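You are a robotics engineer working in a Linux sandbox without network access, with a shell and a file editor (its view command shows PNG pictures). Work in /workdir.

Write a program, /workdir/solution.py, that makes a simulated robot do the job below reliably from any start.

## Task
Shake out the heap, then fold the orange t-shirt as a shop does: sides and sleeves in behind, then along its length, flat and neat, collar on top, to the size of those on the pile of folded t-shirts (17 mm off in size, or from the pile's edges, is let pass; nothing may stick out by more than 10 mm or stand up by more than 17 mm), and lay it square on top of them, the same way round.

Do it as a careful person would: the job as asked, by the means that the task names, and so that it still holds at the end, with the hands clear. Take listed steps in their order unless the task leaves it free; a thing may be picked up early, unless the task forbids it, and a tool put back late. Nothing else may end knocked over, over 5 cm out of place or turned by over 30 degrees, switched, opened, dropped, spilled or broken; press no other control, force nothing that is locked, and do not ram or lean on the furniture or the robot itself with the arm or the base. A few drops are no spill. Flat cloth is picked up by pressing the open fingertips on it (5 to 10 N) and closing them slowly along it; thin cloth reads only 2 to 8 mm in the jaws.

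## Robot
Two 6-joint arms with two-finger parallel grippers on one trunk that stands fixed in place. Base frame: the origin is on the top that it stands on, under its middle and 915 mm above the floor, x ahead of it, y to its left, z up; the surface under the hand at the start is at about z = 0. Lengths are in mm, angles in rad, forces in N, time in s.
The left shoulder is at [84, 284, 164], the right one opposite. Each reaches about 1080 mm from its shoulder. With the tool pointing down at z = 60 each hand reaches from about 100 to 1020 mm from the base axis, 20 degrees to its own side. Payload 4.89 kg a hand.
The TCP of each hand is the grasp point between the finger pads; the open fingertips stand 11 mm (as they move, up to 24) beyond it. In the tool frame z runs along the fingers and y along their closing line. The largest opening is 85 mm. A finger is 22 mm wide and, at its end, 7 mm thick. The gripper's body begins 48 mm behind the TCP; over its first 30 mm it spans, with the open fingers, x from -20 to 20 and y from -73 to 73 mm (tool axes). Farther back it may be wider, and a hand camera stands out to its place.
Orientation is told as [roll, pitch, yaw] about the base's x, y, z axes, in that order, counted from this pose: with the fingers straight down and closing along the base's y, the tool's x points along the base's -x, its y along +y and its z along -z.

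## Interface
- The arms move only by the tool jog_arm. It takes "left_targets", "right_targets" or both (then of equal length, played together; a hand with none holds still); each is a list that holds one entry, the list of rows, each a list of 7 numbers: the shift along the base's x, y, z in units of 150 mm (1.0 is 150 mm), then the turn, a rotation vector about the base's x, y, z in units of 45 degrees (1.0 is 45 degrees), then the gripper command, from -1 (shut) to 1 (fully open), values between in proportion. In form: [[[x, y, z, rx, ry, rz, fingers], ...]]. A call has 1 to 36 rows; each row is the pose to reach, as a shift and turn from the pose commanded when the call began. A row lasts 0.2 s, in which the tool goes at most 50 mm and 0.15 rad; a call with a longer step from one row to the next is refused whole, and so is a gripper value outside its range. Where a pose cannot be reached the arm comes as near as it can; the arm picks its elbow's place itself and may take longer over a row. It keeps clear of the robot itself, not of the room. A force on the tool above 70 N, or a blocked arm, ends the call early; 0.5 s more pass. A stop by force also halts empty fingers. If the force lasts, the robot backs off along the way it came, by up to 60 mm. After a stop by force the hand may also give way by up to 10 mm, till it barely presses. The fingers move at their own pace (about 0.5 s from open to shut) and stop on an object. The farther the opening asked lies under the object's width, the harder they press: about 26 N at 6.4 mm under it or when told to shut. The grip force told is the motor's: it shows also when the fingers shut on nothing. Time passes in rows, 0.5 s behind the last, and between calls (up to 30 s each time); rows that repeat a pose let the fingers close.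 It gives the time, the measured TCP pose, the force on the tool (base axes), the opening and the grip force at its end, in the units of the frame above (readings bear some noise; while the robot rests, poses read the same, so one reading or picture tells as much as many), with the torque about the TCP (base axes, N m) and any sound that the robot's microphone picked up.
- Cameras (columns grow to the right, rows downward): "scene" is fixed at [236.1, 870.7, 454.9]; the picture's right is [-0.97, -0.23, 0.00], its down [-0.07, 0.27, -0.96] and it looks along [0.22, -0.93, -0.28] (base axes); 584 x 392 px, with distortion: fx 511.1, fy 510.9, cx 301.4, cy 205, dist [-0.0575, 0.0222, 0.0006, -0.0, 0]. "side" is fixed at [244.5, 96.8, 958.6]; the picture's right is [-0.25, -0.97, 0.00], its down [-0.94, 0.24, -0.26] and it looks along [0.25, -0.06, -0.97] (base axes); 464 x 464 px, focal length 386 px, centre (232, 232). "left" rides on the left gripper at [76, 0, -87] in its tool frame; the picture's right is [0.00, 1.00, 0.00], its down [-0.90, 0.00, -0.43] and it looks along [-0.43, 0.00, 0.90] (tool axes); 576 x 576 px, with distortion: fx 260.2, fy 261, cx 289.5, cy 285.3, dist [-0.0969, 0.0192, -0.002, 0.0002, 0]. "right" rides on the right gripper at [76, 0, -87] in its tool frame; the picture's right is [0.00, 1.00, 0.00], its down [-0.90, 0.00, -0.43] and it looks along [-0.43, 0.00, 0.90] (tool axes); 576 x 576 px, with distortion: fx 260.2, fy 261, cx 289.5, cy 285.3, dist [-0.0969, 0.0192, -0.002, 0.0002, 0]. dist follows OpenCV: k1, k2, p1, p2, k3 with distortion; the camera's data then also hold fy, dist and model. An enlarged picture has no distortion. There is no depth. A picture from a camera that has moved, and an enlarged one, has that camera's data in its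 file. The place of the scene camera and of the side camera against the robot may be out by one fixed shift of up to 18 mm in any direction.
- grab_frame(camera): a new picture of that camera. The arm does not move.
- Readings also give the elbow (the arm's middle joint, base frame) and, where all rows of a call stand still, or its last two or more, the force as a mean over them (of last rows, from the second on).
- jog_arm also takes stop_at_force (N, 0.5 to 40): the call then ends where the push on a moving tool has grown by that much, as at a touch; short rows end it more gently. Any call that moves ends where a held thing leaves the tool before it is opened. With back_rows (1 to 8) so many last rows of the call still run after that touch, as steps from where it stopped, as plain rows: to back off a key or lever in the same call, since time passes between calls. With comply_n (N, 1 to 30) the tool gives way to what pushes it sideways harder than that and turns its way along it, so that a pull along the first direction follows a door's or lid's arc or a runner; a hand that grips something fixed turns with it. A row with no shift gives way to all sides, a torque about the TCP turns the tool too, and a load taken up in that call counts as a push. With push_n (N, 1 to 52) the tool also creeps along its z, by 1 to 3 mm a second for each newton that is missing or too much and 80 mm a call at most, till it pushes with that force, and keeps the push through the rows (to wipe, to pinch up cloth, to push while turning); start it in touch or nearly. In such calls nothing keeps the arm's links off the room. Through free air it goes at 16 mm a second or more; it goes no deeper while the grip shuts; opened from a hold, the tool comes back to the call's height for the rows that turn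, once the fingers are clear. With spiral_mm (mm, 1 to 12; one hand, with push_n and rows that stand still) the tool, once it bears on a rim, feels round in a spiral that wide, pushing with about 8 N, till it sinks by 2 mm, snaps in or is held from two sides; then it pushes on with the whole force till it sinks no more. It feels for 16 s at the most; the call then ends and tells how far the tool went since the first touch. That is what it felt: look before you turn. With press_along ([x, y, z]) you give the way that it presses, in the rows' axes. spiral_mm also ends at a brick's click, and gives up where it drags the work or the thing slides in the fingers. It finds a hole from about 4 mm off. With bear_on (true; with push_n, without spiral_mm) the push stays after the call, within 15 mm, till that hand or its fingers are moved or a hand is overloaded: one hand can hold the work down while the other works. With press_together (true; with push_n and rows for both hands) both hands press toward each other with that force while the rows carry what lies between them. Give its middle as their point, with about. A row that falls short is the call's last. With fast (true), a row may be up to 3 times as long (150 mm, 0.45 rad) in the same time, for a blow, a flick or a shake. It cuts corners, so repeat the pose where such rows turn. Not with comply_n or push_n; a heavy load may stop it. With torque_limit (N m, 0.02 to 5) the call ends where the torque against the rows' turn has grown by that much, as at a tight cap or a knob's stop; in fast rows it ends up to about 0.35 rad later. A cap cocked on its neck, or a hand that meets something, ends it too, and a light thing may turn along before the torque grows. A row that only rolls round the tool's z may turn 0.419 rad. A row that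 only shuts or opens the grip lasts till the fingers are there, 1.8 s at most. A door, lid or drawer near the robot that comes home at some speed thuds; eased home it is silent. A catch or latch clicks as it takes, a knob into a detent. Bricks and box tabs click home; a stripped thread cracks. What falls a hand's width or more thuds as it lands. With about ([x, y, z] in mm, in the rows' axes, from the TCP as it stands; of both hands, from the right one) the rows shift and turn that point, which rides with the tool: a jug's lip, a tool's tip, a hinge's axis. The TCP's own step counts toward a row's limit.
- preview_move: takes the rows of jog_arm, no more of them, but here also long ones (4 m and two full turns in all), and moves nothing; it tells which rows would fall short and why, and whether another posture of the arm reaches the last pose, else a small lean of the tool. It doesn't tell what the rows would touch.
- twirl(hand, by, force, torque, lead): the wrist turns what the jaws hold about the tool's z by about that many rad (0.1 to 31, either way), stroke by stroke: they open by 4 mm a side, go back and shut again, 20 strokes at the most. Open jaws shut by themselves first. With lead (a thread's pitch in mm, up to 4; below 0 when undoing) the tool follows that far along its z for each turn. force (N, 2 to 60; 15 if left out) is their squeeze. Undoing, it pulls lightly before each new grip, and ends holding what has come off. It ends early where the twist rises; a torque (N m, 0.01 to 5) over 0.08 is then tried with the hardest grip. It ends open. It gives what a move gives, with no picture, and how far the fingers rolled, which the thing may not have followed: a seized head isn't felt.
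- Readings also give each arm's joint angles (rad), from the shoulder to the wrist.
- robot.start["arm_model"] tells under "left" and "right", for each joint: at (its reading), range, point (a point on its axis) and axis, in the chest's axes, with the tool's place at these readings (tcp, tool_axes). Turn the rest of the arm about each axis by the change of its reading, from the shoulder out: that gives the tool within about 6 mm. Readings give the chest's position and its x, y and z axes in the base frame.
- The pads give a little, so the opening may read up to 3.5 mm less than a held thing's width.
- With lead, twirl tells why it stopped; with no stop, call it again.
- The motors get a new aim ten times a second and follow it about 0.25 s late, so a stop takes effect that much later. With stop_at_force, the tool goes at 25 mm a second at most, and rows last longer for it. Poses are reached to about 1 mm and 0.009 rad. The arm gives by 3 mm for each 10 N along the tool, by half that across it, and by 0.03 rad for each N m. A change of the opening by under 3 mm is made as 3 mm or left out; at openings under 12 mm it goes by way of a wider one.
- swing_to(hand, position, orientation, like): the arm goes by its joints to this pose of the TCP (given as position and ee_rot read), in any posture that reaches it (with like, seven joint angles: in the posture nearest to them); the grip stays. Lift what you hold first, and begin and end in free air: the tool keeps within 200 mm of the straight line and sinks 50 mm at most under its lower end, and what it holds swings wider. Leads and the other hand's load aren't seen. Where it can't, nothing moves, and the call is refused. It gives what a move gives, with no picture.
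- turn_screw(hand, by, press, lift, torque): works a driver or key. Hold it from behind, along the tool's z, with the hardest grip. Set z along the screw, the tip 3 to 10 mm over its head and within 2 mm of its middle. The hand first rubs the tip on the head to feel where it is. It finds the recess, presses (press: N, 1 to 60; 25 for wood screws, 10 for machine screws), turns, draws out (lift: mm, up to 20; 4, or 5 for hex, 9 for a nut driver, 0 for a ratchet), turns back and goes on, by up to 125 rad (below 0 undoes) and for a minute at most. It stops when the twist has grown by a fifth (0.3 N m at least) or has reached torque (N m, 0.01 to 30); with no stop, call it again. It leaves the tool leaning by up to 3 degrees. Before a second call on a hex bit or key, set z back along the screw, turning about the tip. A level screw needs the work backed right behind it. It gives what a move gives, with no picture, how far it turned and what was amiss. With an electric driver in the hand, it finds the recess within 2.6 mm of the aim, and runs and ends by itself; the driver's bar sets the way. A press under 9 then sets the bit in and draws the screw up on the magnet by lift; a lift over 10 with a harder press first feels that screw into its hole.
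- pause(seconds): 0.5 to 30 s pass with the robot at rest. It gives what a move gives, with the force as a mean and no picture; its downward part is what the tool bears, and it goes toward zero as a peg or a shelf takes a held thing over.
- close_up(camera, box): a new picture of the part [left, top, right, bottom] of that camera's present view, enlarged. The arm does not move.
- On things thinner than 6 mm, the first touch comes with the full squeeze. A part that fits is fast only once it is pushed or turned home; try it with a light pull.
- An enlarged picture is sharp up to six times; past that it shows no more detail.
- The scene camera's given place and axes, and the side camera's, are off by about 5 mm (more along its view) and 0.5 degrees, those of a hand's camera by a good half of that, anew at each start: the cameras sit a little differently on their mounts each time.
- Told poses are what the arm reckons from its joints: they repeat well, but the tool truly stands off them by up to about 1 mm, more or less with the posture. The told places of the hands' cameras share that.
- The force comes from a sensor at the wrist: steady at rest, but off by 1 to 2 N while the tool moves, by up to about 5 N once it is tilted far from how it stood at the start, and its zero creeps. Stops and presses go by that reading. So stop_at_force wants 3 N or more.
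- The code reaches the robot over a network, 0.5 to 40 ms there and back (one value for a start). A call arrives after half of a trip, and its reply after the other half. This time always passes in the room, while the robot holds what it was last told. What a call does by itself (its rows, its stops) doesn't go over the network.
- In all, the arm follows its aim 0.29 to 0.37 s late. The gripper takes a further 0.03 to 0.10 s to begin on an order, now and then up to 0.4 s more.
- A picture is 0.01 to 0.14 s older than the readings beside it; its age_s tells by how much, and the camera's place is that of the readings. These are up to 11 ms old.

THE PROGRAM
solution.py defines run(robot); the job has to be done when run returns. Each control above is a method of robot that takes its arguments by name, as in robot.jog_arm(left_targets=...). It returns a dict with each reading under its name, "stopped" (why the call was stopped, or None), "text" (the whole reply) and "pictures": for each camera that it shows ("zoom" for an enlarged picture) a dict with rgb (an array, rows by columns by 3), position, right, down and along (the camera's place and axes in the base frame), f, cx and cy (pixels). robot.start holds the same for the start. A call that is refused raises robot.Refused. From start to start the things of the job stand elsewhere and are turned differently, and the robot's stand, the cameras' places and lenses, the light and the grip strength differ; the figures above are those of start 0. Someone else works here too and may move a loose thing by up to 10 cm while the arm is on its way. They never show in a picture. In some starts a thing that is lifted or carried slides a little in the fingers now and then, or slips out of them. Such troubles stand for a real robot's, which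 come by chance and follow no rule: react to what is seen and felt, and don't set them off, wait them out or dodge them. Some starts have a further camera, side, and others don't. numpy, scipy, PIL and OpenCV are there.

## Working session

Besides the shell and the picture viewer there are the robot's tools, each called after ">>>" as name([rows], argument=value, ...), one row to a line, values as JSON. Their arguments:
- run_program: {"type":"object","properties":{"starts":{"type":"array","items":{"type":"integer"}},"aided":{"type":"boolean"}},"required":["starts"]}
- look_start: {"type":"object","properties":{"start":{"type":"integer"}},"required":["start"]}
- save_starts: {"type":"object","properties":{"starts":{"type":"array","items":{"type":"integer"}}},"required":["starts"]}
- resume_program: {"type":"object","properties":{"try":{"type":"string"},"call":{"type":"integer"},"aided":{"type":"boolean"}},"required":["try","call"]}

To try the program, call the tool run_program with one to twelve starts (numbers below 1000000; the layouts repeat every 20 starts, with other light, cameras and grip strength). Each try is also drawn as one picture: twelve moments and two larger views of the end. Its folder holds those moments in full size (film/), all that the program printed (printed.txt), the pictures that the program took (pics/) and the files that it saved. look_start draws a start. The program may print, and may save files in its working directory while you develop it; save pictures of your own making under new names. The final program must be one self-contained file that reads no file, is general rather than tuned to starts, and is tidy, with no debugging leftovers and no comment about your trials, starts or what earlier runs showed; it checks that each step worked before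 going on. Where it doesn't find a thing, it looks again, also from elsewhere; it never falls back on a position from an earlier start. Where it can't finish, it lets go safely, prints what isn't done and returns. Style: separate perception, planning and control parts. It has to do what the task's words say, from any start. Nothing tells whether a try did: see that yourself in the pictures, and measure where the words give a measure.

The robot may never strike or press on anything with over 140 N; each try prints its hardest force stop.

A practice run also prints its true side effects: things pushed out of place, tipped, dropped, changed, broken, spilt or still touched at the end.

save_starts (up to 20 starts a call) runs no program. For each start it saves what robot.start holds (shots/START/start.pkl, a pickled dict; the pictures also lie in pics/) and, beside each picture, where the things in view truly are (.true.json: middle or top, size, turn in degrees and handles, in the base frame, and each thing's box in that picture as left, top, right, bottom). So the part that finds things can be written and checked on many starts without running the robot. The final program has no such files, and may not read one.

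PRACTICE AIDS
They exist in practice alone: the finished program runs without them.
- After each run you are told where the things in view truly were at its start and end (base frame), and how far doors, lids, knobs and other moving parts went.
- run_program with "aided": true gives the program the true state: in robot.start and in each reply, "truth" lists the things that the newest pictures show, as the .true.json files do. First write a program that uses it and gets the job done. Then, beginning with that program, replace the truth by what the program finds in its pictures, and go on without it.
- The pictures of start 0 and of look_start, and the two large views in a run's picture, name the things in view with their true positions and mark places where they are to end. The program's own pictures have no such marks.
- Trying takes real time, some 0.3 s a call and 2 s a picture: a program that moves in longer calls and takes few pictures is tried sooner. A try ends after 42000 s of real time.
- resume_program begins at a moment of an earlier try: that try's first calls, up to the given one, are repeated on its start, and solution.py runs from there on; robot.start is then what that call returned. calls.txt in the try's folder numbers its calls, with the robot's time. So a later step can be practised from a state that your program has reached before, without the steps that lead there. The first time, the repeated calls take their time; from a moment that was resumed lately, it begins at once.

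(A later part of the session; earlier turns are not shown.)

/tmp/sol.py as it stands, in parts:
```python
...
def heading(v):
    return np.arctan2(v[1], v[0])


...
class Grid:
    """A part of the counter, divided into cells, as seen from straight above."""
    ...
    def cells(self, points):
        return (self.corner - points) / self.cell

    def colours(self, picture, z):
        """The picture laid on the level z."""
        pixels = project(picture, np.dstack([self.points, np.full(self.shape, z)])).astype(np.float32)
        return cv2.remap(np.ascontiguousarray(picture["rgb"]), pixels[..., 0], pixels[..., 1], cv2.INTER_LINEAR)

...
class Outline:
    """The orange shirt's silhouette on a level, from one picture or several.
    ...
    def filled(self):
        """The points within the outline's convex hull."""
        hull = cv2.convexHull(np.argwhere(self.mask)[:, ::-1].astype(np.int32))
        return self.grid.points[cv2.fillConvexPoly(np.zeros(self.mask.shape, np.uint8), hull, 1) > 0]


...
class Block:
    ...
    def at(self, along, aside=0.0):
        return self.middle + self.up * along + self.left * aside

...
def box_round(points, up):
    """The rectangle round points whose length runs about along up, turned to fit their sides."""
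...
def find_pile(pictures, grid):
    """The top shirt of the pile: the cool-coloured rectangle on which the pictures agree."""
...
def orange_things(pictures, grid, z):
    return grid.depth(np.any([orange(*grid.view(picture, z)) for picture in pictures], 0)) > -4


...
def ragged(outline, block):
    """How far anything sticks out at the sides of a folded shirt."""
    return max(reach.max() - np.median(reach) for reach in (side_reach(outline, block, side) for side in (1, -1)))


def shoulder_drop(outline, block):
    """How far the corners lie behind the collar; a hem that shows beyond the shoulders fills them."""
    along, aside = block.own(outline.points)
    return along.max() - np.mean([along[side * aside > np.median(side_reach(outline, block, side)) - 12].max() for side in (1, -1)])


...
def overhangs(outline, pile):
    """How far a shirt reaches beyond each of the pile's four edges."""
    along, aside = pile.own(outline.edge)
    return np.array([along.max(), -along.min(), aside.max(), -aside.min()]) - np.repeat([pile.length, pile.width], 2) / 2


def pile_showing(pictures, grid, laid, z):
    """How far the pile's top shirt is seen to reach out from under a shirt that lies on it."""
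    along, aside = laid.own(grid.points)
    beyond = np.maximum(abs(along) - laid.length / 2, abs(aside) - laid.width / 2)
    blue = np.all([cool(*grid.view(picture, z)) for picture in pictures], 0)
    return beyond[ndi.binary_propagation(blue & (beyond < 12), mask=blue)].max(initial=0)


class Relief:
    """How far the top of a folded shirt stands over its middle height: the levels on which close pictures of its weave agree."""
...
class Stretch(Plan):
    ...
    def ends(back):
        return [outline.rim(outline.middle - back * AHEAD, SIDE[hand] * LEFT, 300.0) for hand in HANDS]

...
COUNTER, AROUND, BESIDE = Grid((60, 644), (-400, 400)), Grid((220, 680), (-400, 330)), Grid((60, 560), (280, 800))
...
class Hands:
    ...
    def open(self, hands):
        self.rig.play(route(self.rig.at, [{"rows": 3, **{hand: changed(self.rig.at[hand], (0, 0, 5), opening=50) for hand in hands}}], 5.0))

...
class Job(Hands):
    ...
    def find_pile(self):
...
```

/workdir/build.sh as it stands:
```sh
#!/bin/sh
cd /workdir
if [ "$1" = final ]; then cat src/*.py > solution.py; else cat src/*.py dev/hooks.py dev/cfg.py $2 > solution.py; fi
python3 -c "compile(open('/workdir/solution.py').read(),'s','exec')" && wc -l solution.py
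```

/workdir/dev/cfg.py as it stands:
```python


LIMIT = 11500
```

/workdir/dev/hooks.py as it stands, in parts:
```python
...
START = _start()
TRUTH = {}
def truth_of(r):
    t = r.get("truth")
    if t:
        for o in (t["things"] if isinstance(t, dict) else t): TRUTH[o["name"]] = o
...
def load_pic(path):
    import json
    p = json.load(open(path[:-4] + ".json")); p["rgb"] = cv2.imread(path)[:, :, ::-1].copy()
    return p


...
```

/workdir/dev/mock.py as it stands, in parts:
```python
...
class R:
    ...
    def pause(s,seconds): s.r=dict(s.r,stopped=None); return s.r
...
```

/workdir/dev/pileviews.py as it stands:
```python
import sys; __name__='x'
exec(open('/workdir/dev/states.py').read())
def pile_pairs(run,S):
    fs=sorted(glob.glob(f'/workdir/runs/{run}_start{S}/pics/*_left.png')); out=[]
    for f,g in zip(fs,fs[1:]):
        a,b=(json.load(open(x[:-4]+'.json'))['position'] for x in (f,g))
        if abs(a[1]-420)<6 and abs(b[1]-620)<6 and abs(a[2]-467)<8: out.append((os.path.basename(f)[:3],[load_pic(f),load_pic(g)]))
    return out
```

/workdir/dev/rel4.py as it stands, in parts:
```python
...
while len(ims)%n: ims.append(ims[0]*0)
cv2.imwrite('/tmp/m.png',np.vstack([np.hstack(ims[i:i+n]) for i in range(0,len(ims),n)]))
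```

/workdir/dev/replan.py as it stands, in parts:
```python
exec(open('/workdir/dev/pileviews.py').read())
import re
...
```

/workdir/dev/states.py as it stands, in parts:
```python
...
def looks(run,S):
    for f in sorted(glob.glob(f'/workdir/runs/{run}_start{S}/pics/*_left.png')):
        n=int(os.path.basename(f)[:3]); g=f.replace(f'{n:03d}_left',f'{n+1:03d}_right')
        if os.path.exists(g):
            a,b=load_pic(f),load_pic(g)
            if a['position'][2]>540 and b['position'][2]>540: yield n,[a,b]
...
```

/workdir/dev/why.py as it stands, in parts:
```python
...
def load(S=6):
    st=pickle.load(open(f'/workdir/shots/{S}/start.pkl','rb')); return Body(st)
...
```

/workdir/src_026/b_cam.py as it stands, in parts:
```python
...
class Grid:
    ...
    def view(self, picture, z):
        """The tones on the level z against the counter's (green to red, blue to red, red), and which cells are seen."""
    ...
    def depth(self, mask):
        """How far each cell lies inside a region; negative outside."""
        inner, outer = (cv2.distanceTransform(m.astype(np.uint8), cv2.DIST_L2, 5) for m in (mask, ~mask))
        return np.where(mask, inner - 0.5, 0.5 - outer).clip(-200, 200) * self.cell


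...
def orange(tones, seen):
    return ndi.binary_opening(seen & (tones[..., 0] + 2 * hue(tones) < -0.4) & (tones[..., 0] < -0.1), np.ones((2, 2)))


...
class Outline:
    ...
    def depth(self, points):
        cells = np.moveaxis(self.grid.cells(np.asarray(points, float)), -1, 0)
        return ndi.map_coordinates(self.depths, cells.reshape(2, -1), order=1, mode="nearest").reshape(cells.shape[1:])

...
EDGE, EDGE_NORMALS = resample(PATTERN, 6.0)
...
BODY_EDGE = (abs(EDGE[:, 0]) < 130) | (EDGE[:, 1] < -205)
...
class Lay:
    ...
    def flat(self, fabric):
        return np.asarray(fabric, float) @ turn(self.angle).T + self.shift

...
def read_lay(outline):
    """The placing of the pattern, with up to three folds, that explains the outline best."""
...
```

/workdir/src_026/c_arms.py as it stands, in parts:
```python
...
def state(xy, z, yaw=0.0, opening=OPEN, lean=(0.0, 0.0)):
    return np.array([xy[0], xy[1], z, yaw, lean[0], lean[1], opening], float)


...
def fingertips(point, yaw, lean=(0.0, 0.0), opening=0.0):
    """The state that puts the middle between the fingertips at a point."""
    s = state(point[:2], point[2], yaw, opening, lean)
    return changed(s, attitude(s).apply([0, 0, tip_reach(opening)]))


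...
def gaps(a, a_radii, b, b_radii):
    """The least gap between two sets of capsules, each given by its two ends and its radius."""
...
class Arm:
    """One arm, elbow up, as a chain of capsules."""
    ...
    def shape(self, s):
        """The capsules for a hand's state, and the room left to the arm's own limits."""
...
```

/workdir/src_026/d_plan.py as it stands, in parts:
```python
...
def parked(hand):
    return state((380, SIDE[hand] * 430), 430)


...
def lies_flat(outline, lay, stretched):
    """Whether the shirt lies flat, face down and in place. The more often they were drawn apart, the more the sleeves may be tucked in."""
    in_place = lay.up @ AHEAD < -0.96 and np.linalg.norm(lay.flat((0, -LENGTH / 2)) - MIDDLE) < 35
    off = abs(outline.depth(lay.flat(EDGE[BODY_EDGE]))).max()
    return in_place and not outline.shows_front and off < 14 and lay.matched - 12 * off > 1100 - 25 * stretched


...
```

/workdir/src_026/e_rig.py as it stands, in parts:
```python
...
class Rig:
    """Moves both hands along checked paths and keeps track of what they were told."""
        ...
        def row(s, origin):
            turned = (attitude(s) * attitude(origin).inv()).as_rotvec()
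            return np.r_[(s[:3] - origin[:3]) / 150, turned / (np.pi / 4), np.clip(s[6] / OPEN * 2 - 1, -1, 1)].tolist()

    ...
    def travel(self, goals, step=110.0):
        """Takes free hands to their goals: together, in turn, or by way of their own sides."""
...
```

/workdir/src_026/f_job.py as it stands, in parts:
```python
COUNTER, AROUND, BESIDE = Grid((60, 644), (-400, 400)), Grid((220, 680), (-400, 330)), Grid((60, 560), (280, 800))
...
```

View /workdir/runs/026_start66/film.png

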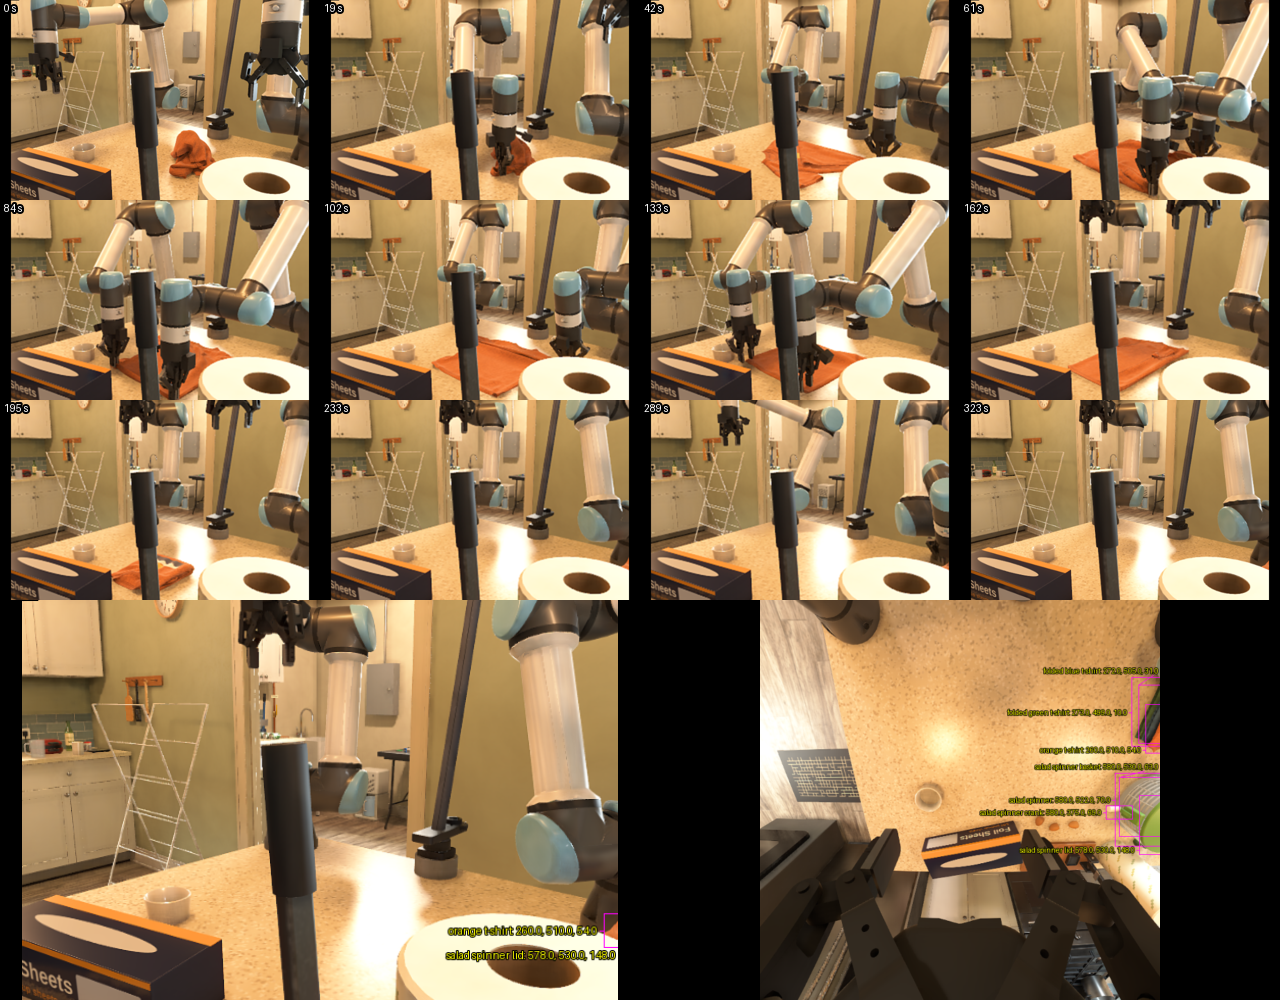

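```bash
cd /workdir; cat src/*.py > /tmp/sol.py; cat > dev/ends.py <<'E'
# end states of an unaided run: ends.py RUN start...
import sys; A=sys.argv[1:]
exec(open('/workdir/dev/pileviews.py').read())
def put(im,t,y):
    cv2.putText(im,t,(3,y),0,0.45,(0,0,0),3); cv2.putText(im,t,(3,y),0,0.45,(255,255,255),1)
ims=[]
for S in map(int,A[1:]):
    PP=pile_pairs(A[0],S); pile=None
    for n,P in PP:
        p=find_pile(P,BESIDE)
        if p is not None: pile,oth=p,orange_things(P,BESIDE,p.top+20)
    pile.top=42.; P=PP[-1][1]
    try: o=Outline(P,BESIDE,54,0.0,oth)
    except Setback: print(S,'not on pile'); continue
    b=box_round(o.filled(),pile.up); Z=[load_pic(f) for f in sorted(glob.glob(f'/workdir/runs/{A[0]}_start{S}/pics/*_zoom.png'))[-3:]]
    rel=Relief(Z,b,42.) if Z else None
    t1=f's{S} {b.width:.0f}x{b.length:.0f} r{ragged(o,b):.0f} d{shoulder_drop(o,b):.0f} {np.degrees(heading(b.up)-heading(pile.up)):.0f}deg'
    t2=f'o{overhangs(o,pile).round().astype(int).tolist()} sh{pile_showing(P,BESIDE,b,32):.0f} rise {rel.rise.max() if rel else -1:.1f}'
    print(t1,t2,'pile',pile.middle.round(),'laid',b.middle.round(),flush=True)
    g=Grid(*(pile.middle[:,None]+[-165,165]),1.0); im=g.colours(P[1],50)[:,:,::-1].copy()
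    cv2.polylines(im,[np.array([g.cells(pile.at(a*pile.length/2,s*pile.width/2))[::-1] for a,s in ((1,1),(1,-1),(-1,-1),(-1,1))]).round().astype(np.int32)],True,(255,255,0),1)
    put(im,t1,14); put(im,t2,322); ims.append(im)
while len(ims)%4: ims.append(0*ims[0])
cv2.imwrite('/tmp/m.png',np.vstack([np.hstack(ims[i:i+4]) for i in range(0,len(ims),4)]))
E
python3 dev/ends.py 026 60 61 62 63 64 65 66 67 68 69 70 71
```

```text
s60 190x230 r2 d16 0deg o[-2, 2, 6, -2] sh0 rise 7.5 pile [298. 515.] laid [295. 519.]
s61 194x226 r9 d10 4deg o[-5, 3, 13, 4] sh0 rise 7.5 pile [302. 579.] laid [296. 580.]
s62 175x223 r1 d12 1deg o[-2, -5, -8, -2] sh0 rise 9.0 pile [277. 520.] laid [277. 516.]
s63 182x220 r4 d12 -6deg o[-6, -4, -2, 3] sh0 rise 10.5 pile [289. 517.] laid [293. 516.]
s64 184x224 r2 d11 -1deg o[1, -6, -3, 1] sh0 rise 7.5 pile [288. 533.] laid [291. 530.]
s65 176x230 r4 d14 -1deg o[2, -4, 0, -8] sh0 rise 9.0 pile [303. 502.] laid [307. 503.]
s66 179x234 r7 d23 -3deg o[2, 2, 4, -3] sh0 rise 7.5 pile [275. 507.] laid [278. 511.]
s67 181x222 r3 d10 -2deg o[-2, -6, -8, 8] sh0 rise 9.0 pile [308. 505.] laid [310. 499.]
s68 171x217 r1 d9 6deg o[-12, -2, 2, 3] sh0 rise 10.5 pile [362. 621.] laid [358. 621.]
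s69 179x225 r3 d9 4deg o[-8, 6, -1, 2] sh0 rise 7.5 pile [294. 512.] laid [287. 509.]
s70 178x220 r2 d10 -4deg o[-4, -6, 7, -8] sh0 rise 7.5 pile [310. 495.] laid [315. 500.]
s71 189x224 r3 d15 -3deg o[-6, -4, 6, -1] sh0 rise 9.0 pile [283. 499.] laid [285. 504.]
```

View /tmp/m.png

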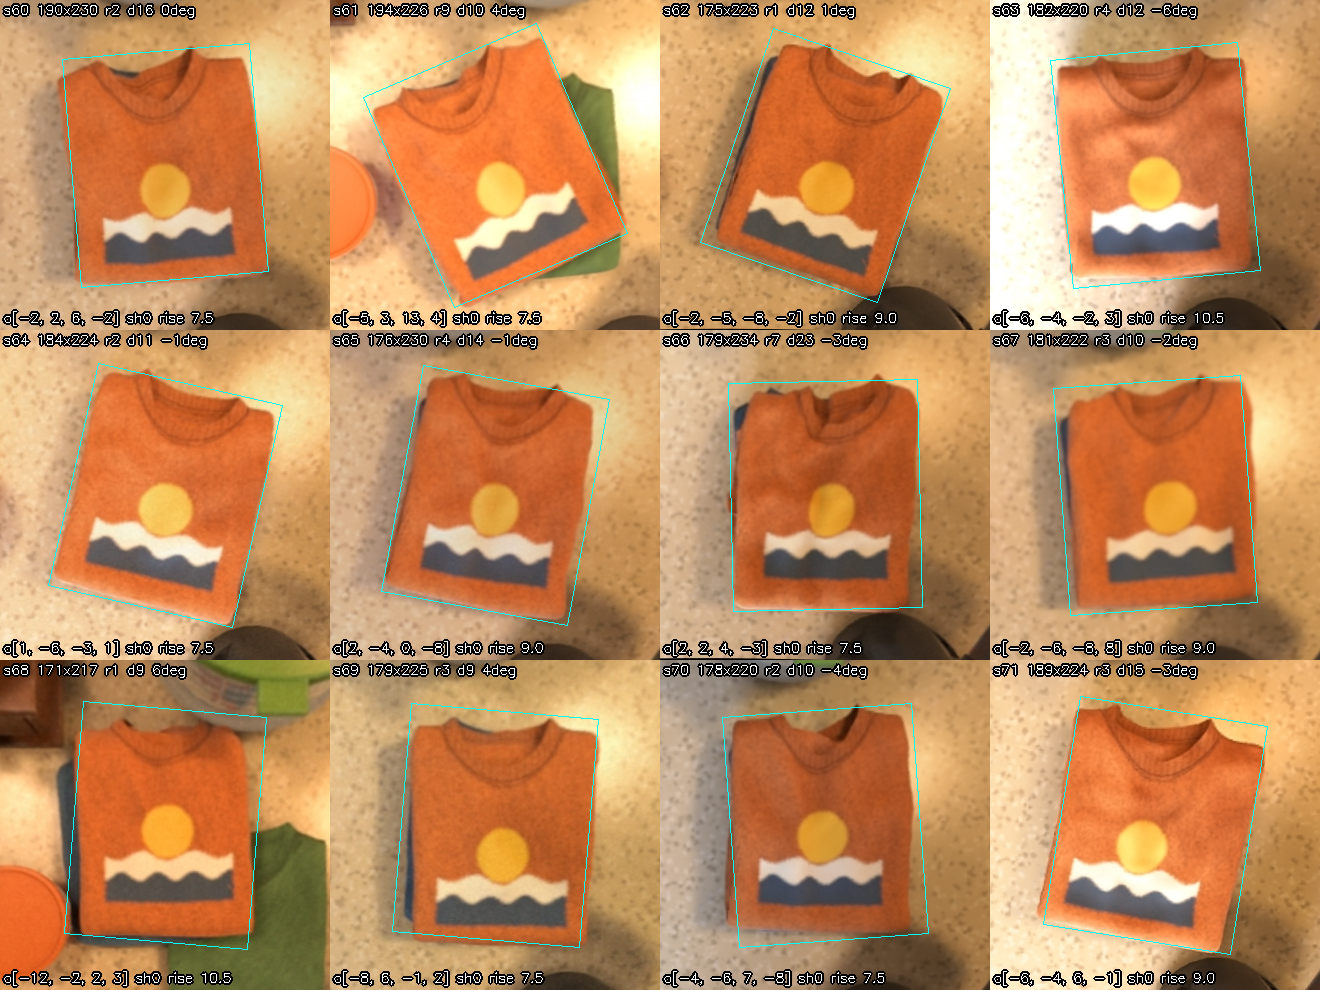

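```bash
cd /workdir; python3 - <<'E'
import cv2,numpy as np,glob
d='runs/026_start66/pics/'
fs=sorted(glob.glob(d+'*_left.png'))[-5:]
ims=[cv2.imread(f) for f in (fs[-2],fs[-1],fs[-5],fs[0])]
a=[cv2.resize(im[20:260,150:450],None,fx=2.2,fy=2.2,interpolation=cv2.INTER_CUBIC) for im in ims[:2]]
z=[cv2.imread(f) for f in sorted(glob.glob(d+'*_zoom.png'))[-3:]]
z=[cv2.resize(x,(440,440)) for x in z]
cv2.imwrite('/tmp/m.png',np.vstack([np.hstack(a),np.hstack(z)]))
E
```

```text
(no output)
```

View /tmp/m.png

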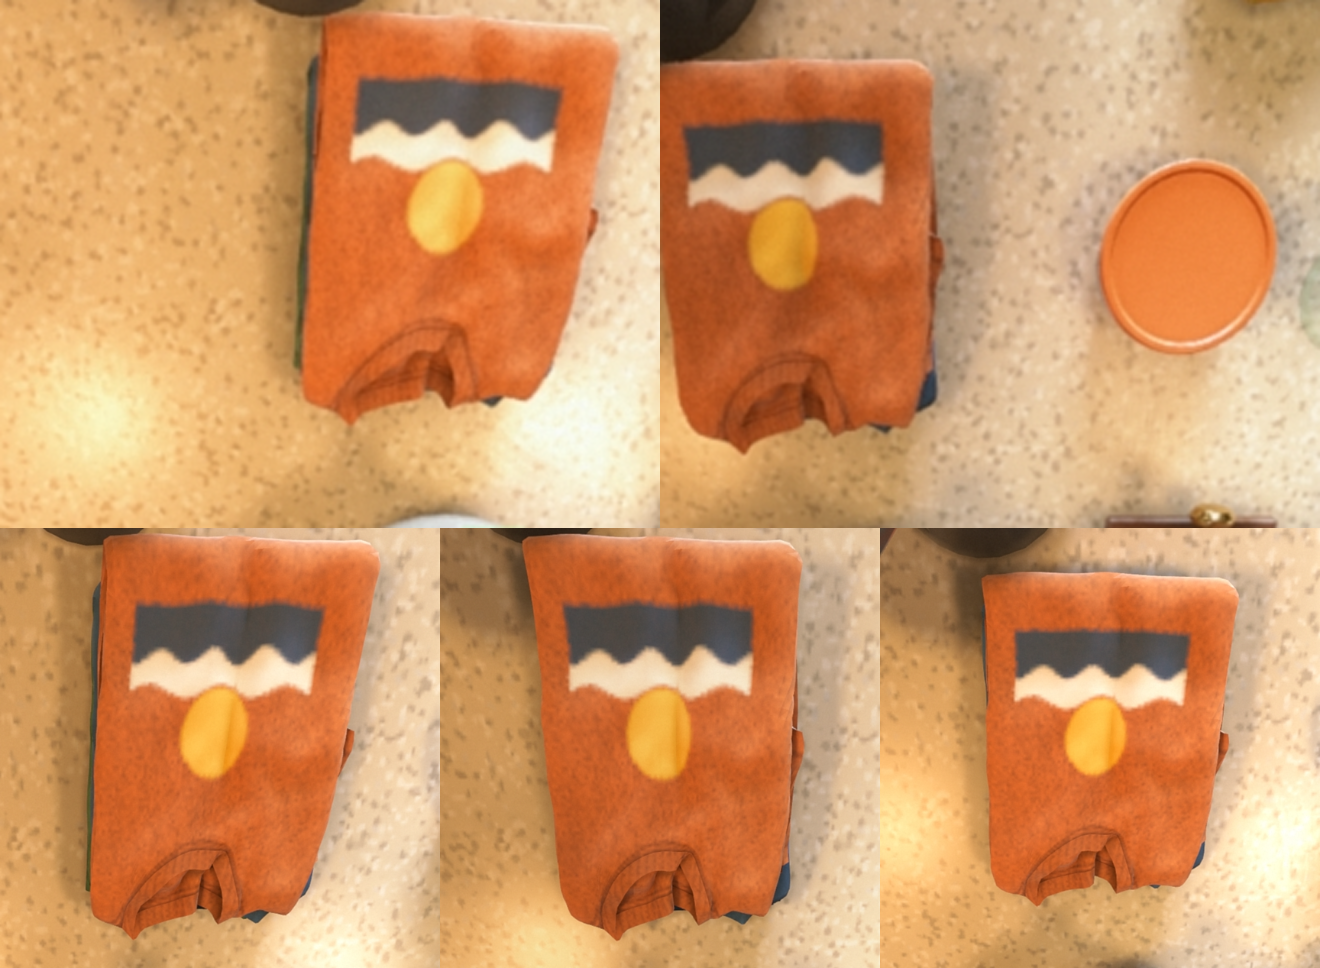

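```bash
cd /workdir; cat > /tmp/d.py <<'E'
exec(open('/workdir/dev/pileviews.py').read())
body=load(6); arm=body.arms['left']; print(arm.base,arm.offsets); P,_=arm.shape(state((380,620),380)); print(P[:4].round())
for run,SS in (('026',range(60,72)),('025',(40,43,47,57,99)),('024',(44,49,50,51,53,56))):
  for S in SS:
    PP=pile_pairs(run,S); Q=PP[-1][1]
    try: o=Outline(Q,BESIDE,56,0.0)
    except Setback: continue
    d=o.edge-arm.base[:2]; r=np.linalg.norm(d,axis=1); k=r.argmin()
    E=np.c_[o.edge,np.full(len(r),60)]
    print(run,S,'dist',r[k].round(),'az',np.degrees(heading(d[k])).round(),'housing gap',round(gaps(P[1:2],Arm.RADII[1:2],np.stack([E,E],1),np.zeros(len(E)))), 'upper',round(gaps(P[2:3],Arm.RADII[2:3],np.stack([E,E],1),np.zeros(len(E)))))
E
python3 /tmp/d.py; python3 - <<'E'
import cv2
im=cv2.imread('/workdir/runs/026_start66/film/11_323s.png'); print(im.shape)
E
for s in 60 61 62 63 64 65 66 67 68 69 70 71; do python3 - <<E
import json
p=json.load(open('/workdir/runs/026_start$s/pics/'+sorted(__import__('os').listdir('/workdir/runs/026_start$s/pics'))[0])); print($s,p.get('position'),end='; ')
E
done
```

```text
[ 60.  420.  164.2] [-137.9678    -6.99682 -134.03549]
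[[[ 60. 420.   0.]
  [ 60. 420. 164.]]

 [[ 60. 420. 164.]
  [170. 337. 164.]]

 [[170. 337. 164.]
  [ 88. 229. 567.]]

 [[ 88. 229. 567.]
  [-22. 312. 567.]]]
026 60 dist 130.0 az 6.0 housing gap 72 upper 85
026 61 dist 173.0 az 29.0 housing gap 112 upper 122
026 62 dist 105.0 az 30.0 housing gap 82 upper 107
026 63 dist 128.0 az 5.0 housing gap 74 upper 88
026 64 dist 118.0 az 27.0 housing gap 87 upper 113
026 65 dist 126.0 az 10.0 housing gap 78 upper 95
026 66 dist 103.0 az 10.0 housing gap 67 upper 89
026 67 dist 147.0 az 9.0 housing gap 74 upper 85
026 68 dist 229.0 az 31.0 housing gap 177 upper 192
026 69 dist 117.0 az 7.0 housing gap 70 upper 88
026 70 dist 147.0 az 2.0 housing gap 75 upper 86
026 71 dist 105.0 az 11.0 housing gap 70 upper 90
025 40 dist 138.0 az 6.0 housing gap 74 upper 85
025 43 dist 131.0 az 8.0 housing gap 69 upper 80
025 47 dist 135.0 az 10.0 housing gap 69 upper 80
025 57 dist 132.0 az 15.0 housing gap 74 upper 87
025 99 dist 115.0 az 35.0 housing gap 90 upper 115
024 44 dist 103.0 az 34.0 housing gap 81 upper 111
024 49 dist 116.0 az 15.0 housing gap 78 upper 99
024 50 dist 141.0 az 4.0 housing gap 71 upper 82
024 51 dist 109.0 az 11.0 housing gap 71 upper 90
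024 53 dist 115.0 az 27.0 housing gap 86 upper 111
024 56 dist 130.0 az 25.0 housing gap 74 upper 85
(400, 640, 3)
60 [520.1, 408.5, 420.8]; 61 [469.9, 450.5, 347.8]; 62 [538.3, 378.7, 438.6]; 63 [436.5, 307.9, 360.0]; 64 [398.9, 298.0, 427.8]; 65 [481.7, 406.8, 445.1]; 66 [426.9, 403.1, 390.2]; 67 [511.2, 375.3, 413.7]; 68 [507.4, 491.9, 354.8]; 69 [411.0, 382.2, 450.2]; 70 [458.6, 388.3, 428.4]; 71 [576.7, 369.9, 370.7]; 
```

```bash
cd /workdir; cat > dev/seq.py <<'E'
# the counter looks of an unaided run as a montage: seq.py RUN start out [scale] [cols] [first] [last]
import sys; A=sys.argv[1:]
exec(open('/workdir/dev/pileviews.py').read())
S=int(A[1]); k=float(A[3]) if len(A)>3 else 0.45; cols=int(A[4]) if len(A)>4 else 9; a=int(A[5]) if len(A)>5 else 0; b=int(A[6]) if len(A)>6 else 999
ims=[]; out=[]
for i,(n,P) in enumerate(looks(A[0],S)):
    if not a<=i<=b: continue
    t=f'{i}'
    try:
        o=Outline(P,COUNTER)
        if o.area>45000:
            lay=read_lay(o); t+=f' m{lay.matched:.0f} b{abs(o.depth(lay.flat(EDGE[BODY_EDGE]))).max():.0f}'+(' F' if o.shows_front else '')
            if lies_flat(o,lay,0): t+=' OK'
    except Setback: t+=' -'
    im=cv2.resize(COUNTER.colours(P[1],3)[:,35:-35,::-1],None,fx=k,fy=k,interpolation=cv2.INTER_AREA)
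    cv2.putText(im,t,(2,11),0,0.38,(0,0,0),3); cv2.putText(im,t,(2,11),0,0.38,(255,255,255),1); ims.append(im); out.append(t)
while len(ims)%cols: ims.append(0*ims[0])
cv2.imwrite(A[2],np.vstack([np.hstack(ims[i:i+cols]) for i in range(0,len(ims),cols)])); print(S,len(out))
E
python3 dev/seq.py 026 70 /tmp/s70.png 0.45 10 & python3 dev/seq.py 026 65 /tmp/s65.png 0.45 10; wait; python3 dev/seq.py 026 61 /tmp/s61.png 0.45 10 & python3 dev/seq.py 026 64 /tmp/s64.png 0.45 10; wait
```

```text
65 33
70 60
64 21
61 55
```

View /tmp/s70.png

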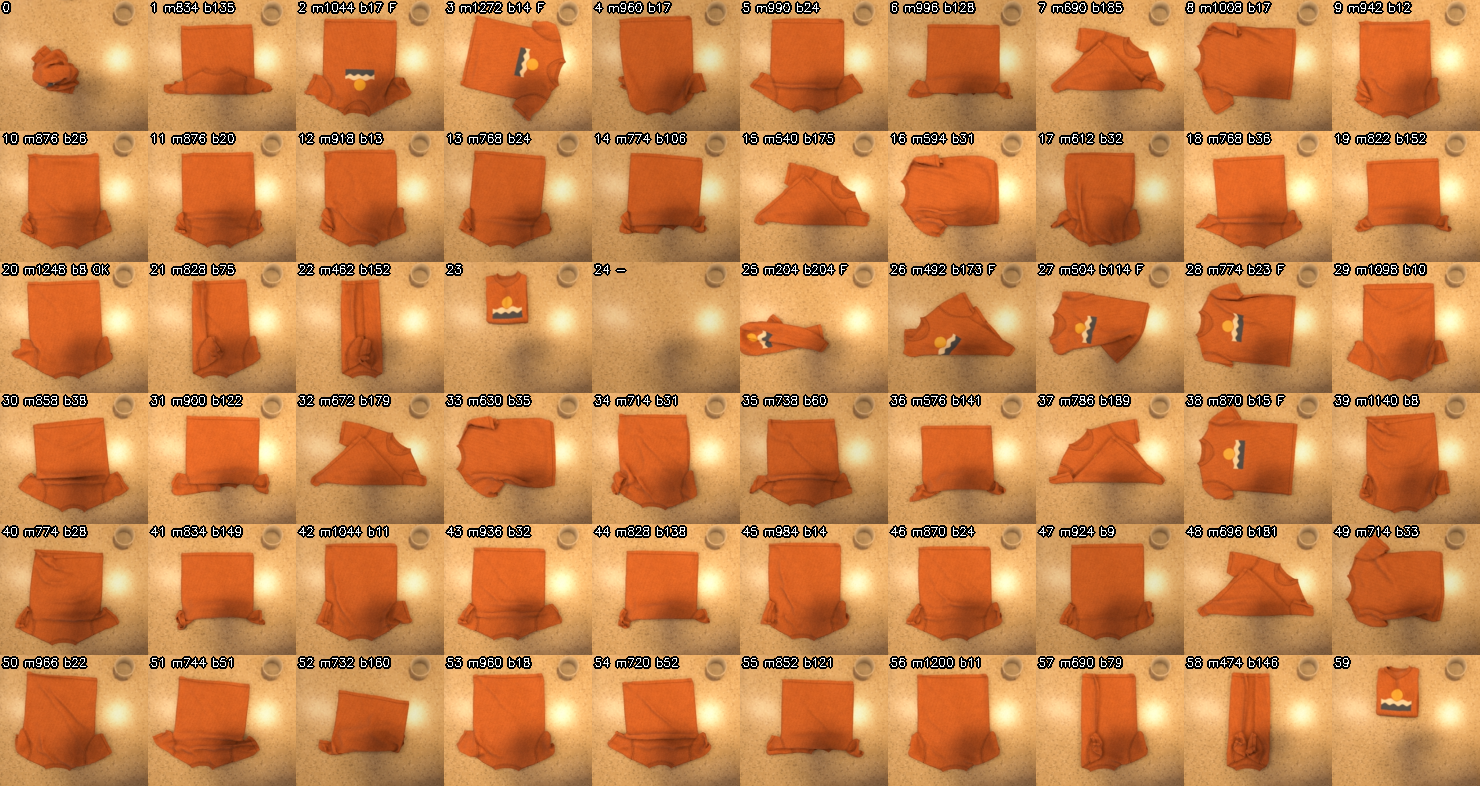

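View /tmp/s65.png

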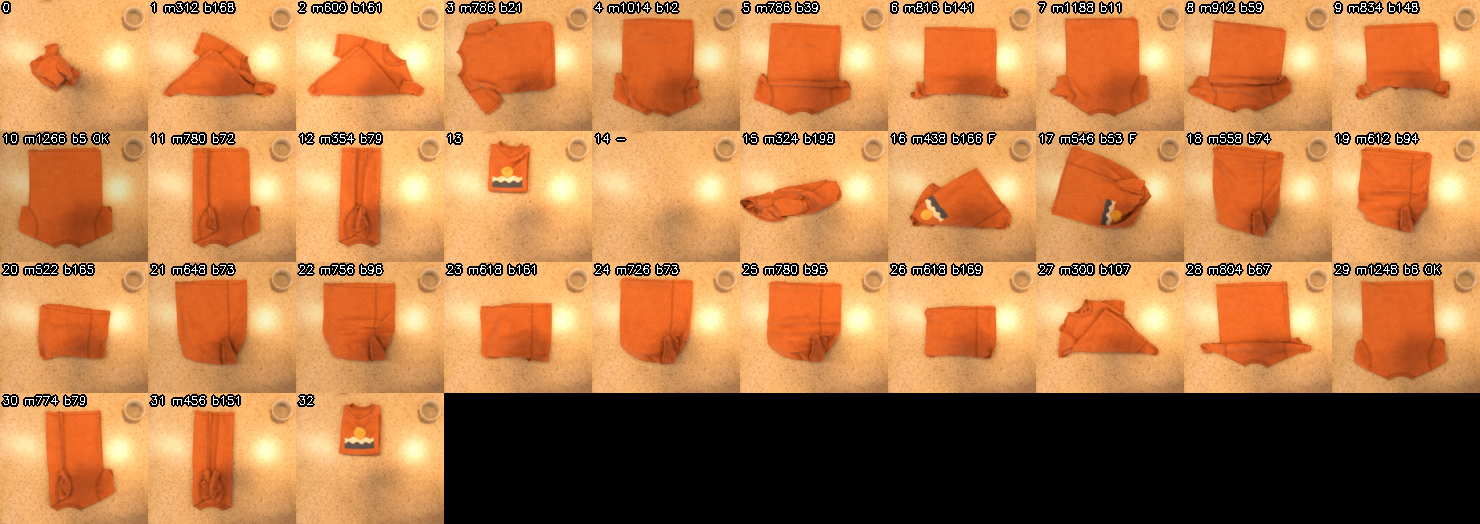

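View /tmp/s61.png

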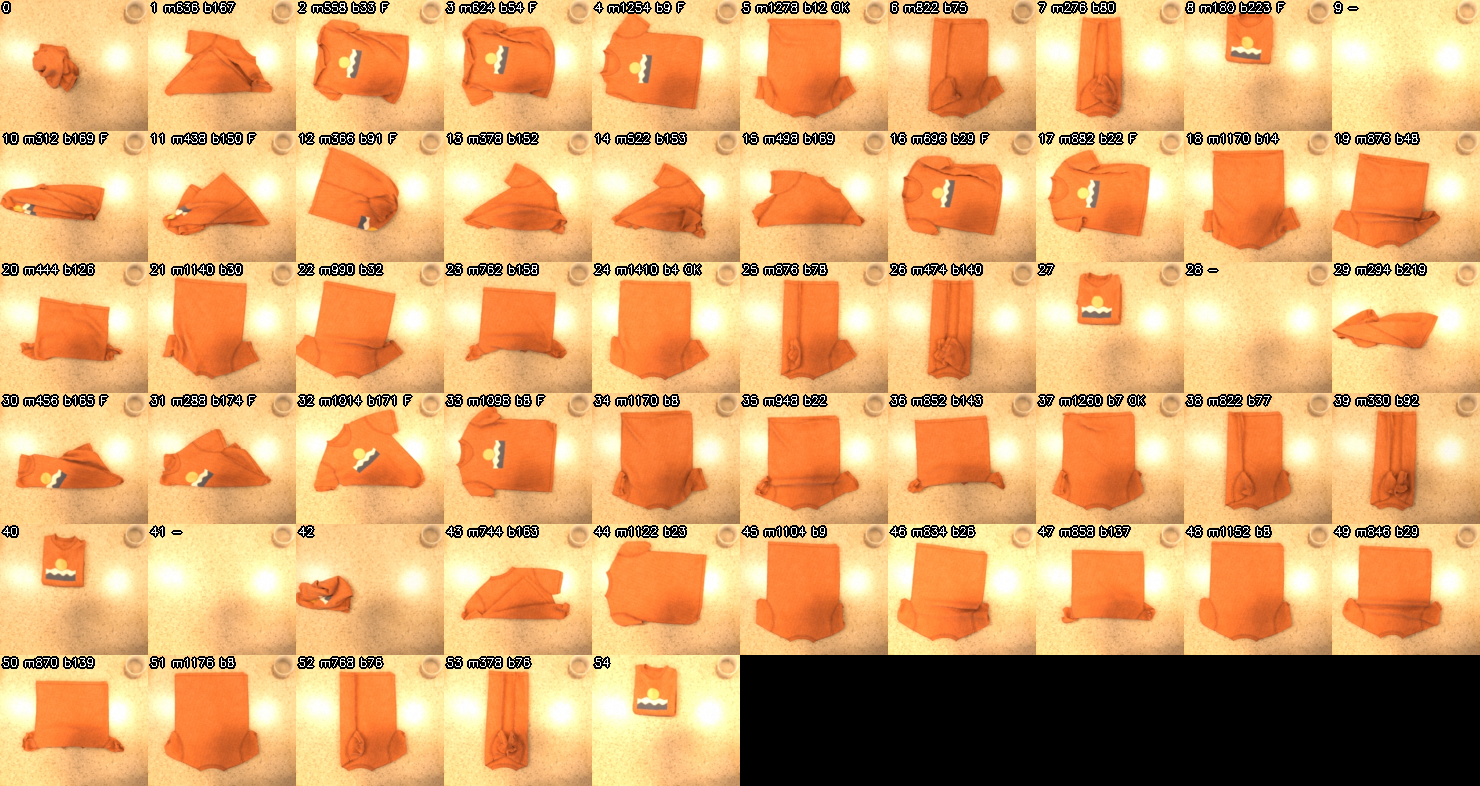

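```bash
cd /workdir; cat > dev/laids.py <<'E'
# every look at a laid shirt in an unaided run: laids.py RUN start...
import sys; A=sys.argv[1:]
exec(open('/workdir/dev/pileviews.py').read())
def put(im,t,y):
    cv2.putText(im,t,(3,y),0,0.42,(0,0,0),3); cv2.putText(im,t,(3,y),0,0.42,(255,255,255),1)
ims=[]
for S in map(int,A[1:]):
    pile=None; count=0
    for n,P in pile_pairs(A[0],S):
        p=find_pile(P,BESIDE)
        if p is not None: pile,oth,count=p,orange_things(P,BESIDE,p.top+20),0; pile.top=42.; continue
        count+=1
        if count>1: continue
        try: o=Outline(P,BESIDE,54,0.0,oth)
        except Setback: continue
        b=box_round(o.filled(),pile.up)
        t1=f's{S} {n} {b.width:.0f}x{b.length:.0f} r{ragged(o,b):.0f} d{shoulder_drop(o,b):.0f} {np.degrees(heading(b.up)-heading(pile.up)):.0f}deg'
        t2=f'o{overhangs(o,pile).round().astype(int).tolist()}'
        print(t1,t2,'pile',pile.middle.round(),round(np.degrees(heading(pile.up))),round(pile.width),round(pile.length),flush=True)
        g=Grid(*(pile.middle[:,None]+[-160,160]),1.25); im=g.colours(P[1],50)[:,:,::-1].copy()
        cv2.polylines(im,[np.array([g.cells(pile.at(a*pile.length/2,s*pile.width/2))[::-1] for a,s in ((1,1),(1,-1),(-1,-1),(-1,1))]).round().astype(np.int32)],True,(255,255,0),1)
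        put(im,t1,14); put(im,t2,250); ims.append(im)
while len(ims)%5: ims.append(0*ims[0])
cv2.imwrite('/tmp/m.png',np.vstack([np.hstack(ims[i:i+5]) for i in range(0,len(ims),5)]))
E
python3 dev/laids.py 026 61 64 65 69 70 68 66
```

```text
s61 158 238x219 r15 d53 3deg o[-4, -7, 35, 30] pile [306. 580.] 24 188 228
s61 483 195x226 r8 d10 4deg o[-4, 1, 5, 13] pile [309. 580.] 24 189 232
s61 701 196x225 r14 d11 -1deg o[-9, -2, 17, -1] pile [305. 581.] 26 189 232
s61 915 195x222 r10 d9 1deg o[-11, 2, 12, 3] pile [302. 579.] 23 188 229
s64 327 186x224 r4 d11 -1deg o[2, -6, 0, 1] pile [288. 533.] -13 188 228
s65 242 175x220 r1 d10 -1deg o[-5, -5, -3, -5] pile [302. 505.] -10 187 227
s65 587 178x229 r5 d11 -1deg o[1, -3, 1, -7] pile [303. 502.] -10 189 230
s69 119 186x232 r1 d15 -1deg o[-6, 8, 0, 2] pile [287. 512.] -4 187 227
s69 395 181x224 r3 d9 3deg o[-7, 5, -4, 5] pile [294. 512.] -5 188 228
s70 388 180x213 r2 d8 -2deg o[-15, -5, -5, -2] pile [305. 497.] 4 191 232
s70 920 180x216 r2 d8 -4deg o[-6, -5, 8, -6] pile [310. 495.] 4 190 231
s68 178 169x216 r6 d9 5deg o[-14, -4, -12, 8] pile [362. 621.] -5 184 233
s66 179 180x230 r4 d24 -4deg o[0, 1, 2, -2] pile [275. 507.] 1 188 229
```

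View /tmp/m.png

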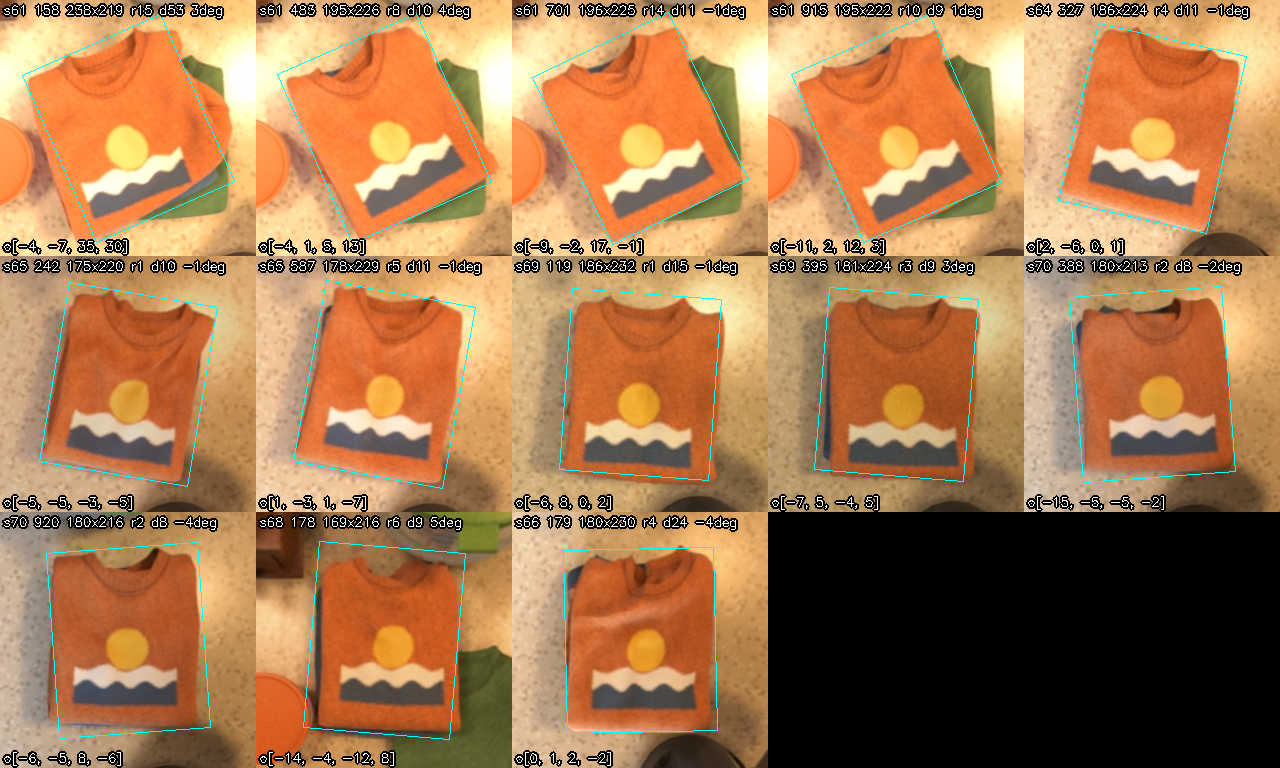

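```bash
cd /workdir; cat > dev/e27.py <<'E'
def run(robot):
    truth_of(robot.start); o = TRUTH["orange t-shirt"]
    gap = {0: -12, 20: 2, 40: 12, 60: 26}[START]
    rig = Rig(robot)
    rig.travel({"right": fingertips(np.r_[o["centre"][:2], o["top_z"] + gap], 0.0), "left": parked("left")})
    r = robot.pause(seconds=1.0)
    print("gap", gap, "top", o["top_z"], r["right_position"], sorted(o))
E
./build.sh dev dev/e27.py; cat > /tmp/b.py <<'E'
exec(open('/workdir/dev/pileviews.py').read())
ims=[]
for n,P in pile_pairs('026',61):
    p=find_pile(P,BESIDE)
    if p is not None: pile,oth=p,orange_things(P,BESIDE,p.top+20); continue
    if n not in ('483','701','915'): continue
    o=Outline(P,BESIDE,54,0.0,oth); row=[]
    for q in P:
        im=BESIDE.colours(q,54)[:,:,::-1].copy(); m=orange(*BESIDE.view(q,54))
        im=cv2.resize(im,None,fx=2,fy=2); M=cv2.resize(m.astype(np.uint8),None,fx=2,fy=2,interpolation=0)
        cv2.drawContours(im,cv2.findContours(M,cv2.RETR_LIST,1)[0],-1,(255,0,0),1)
        for e in o.edge: cv2.circle(im,tuple((BESIDE.cells(e)[::-1]*2+0.5).astype(int).tolist()),1,(0,0,0),-1)
        row.append(im[90:420,30:440])
    ims.append(np.vstack(row))
cv2.imwrite('/tmp/m.png',np.hstack(ims))
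E
python3 /tmp/b.py
```

```text
1687 solution.py
```

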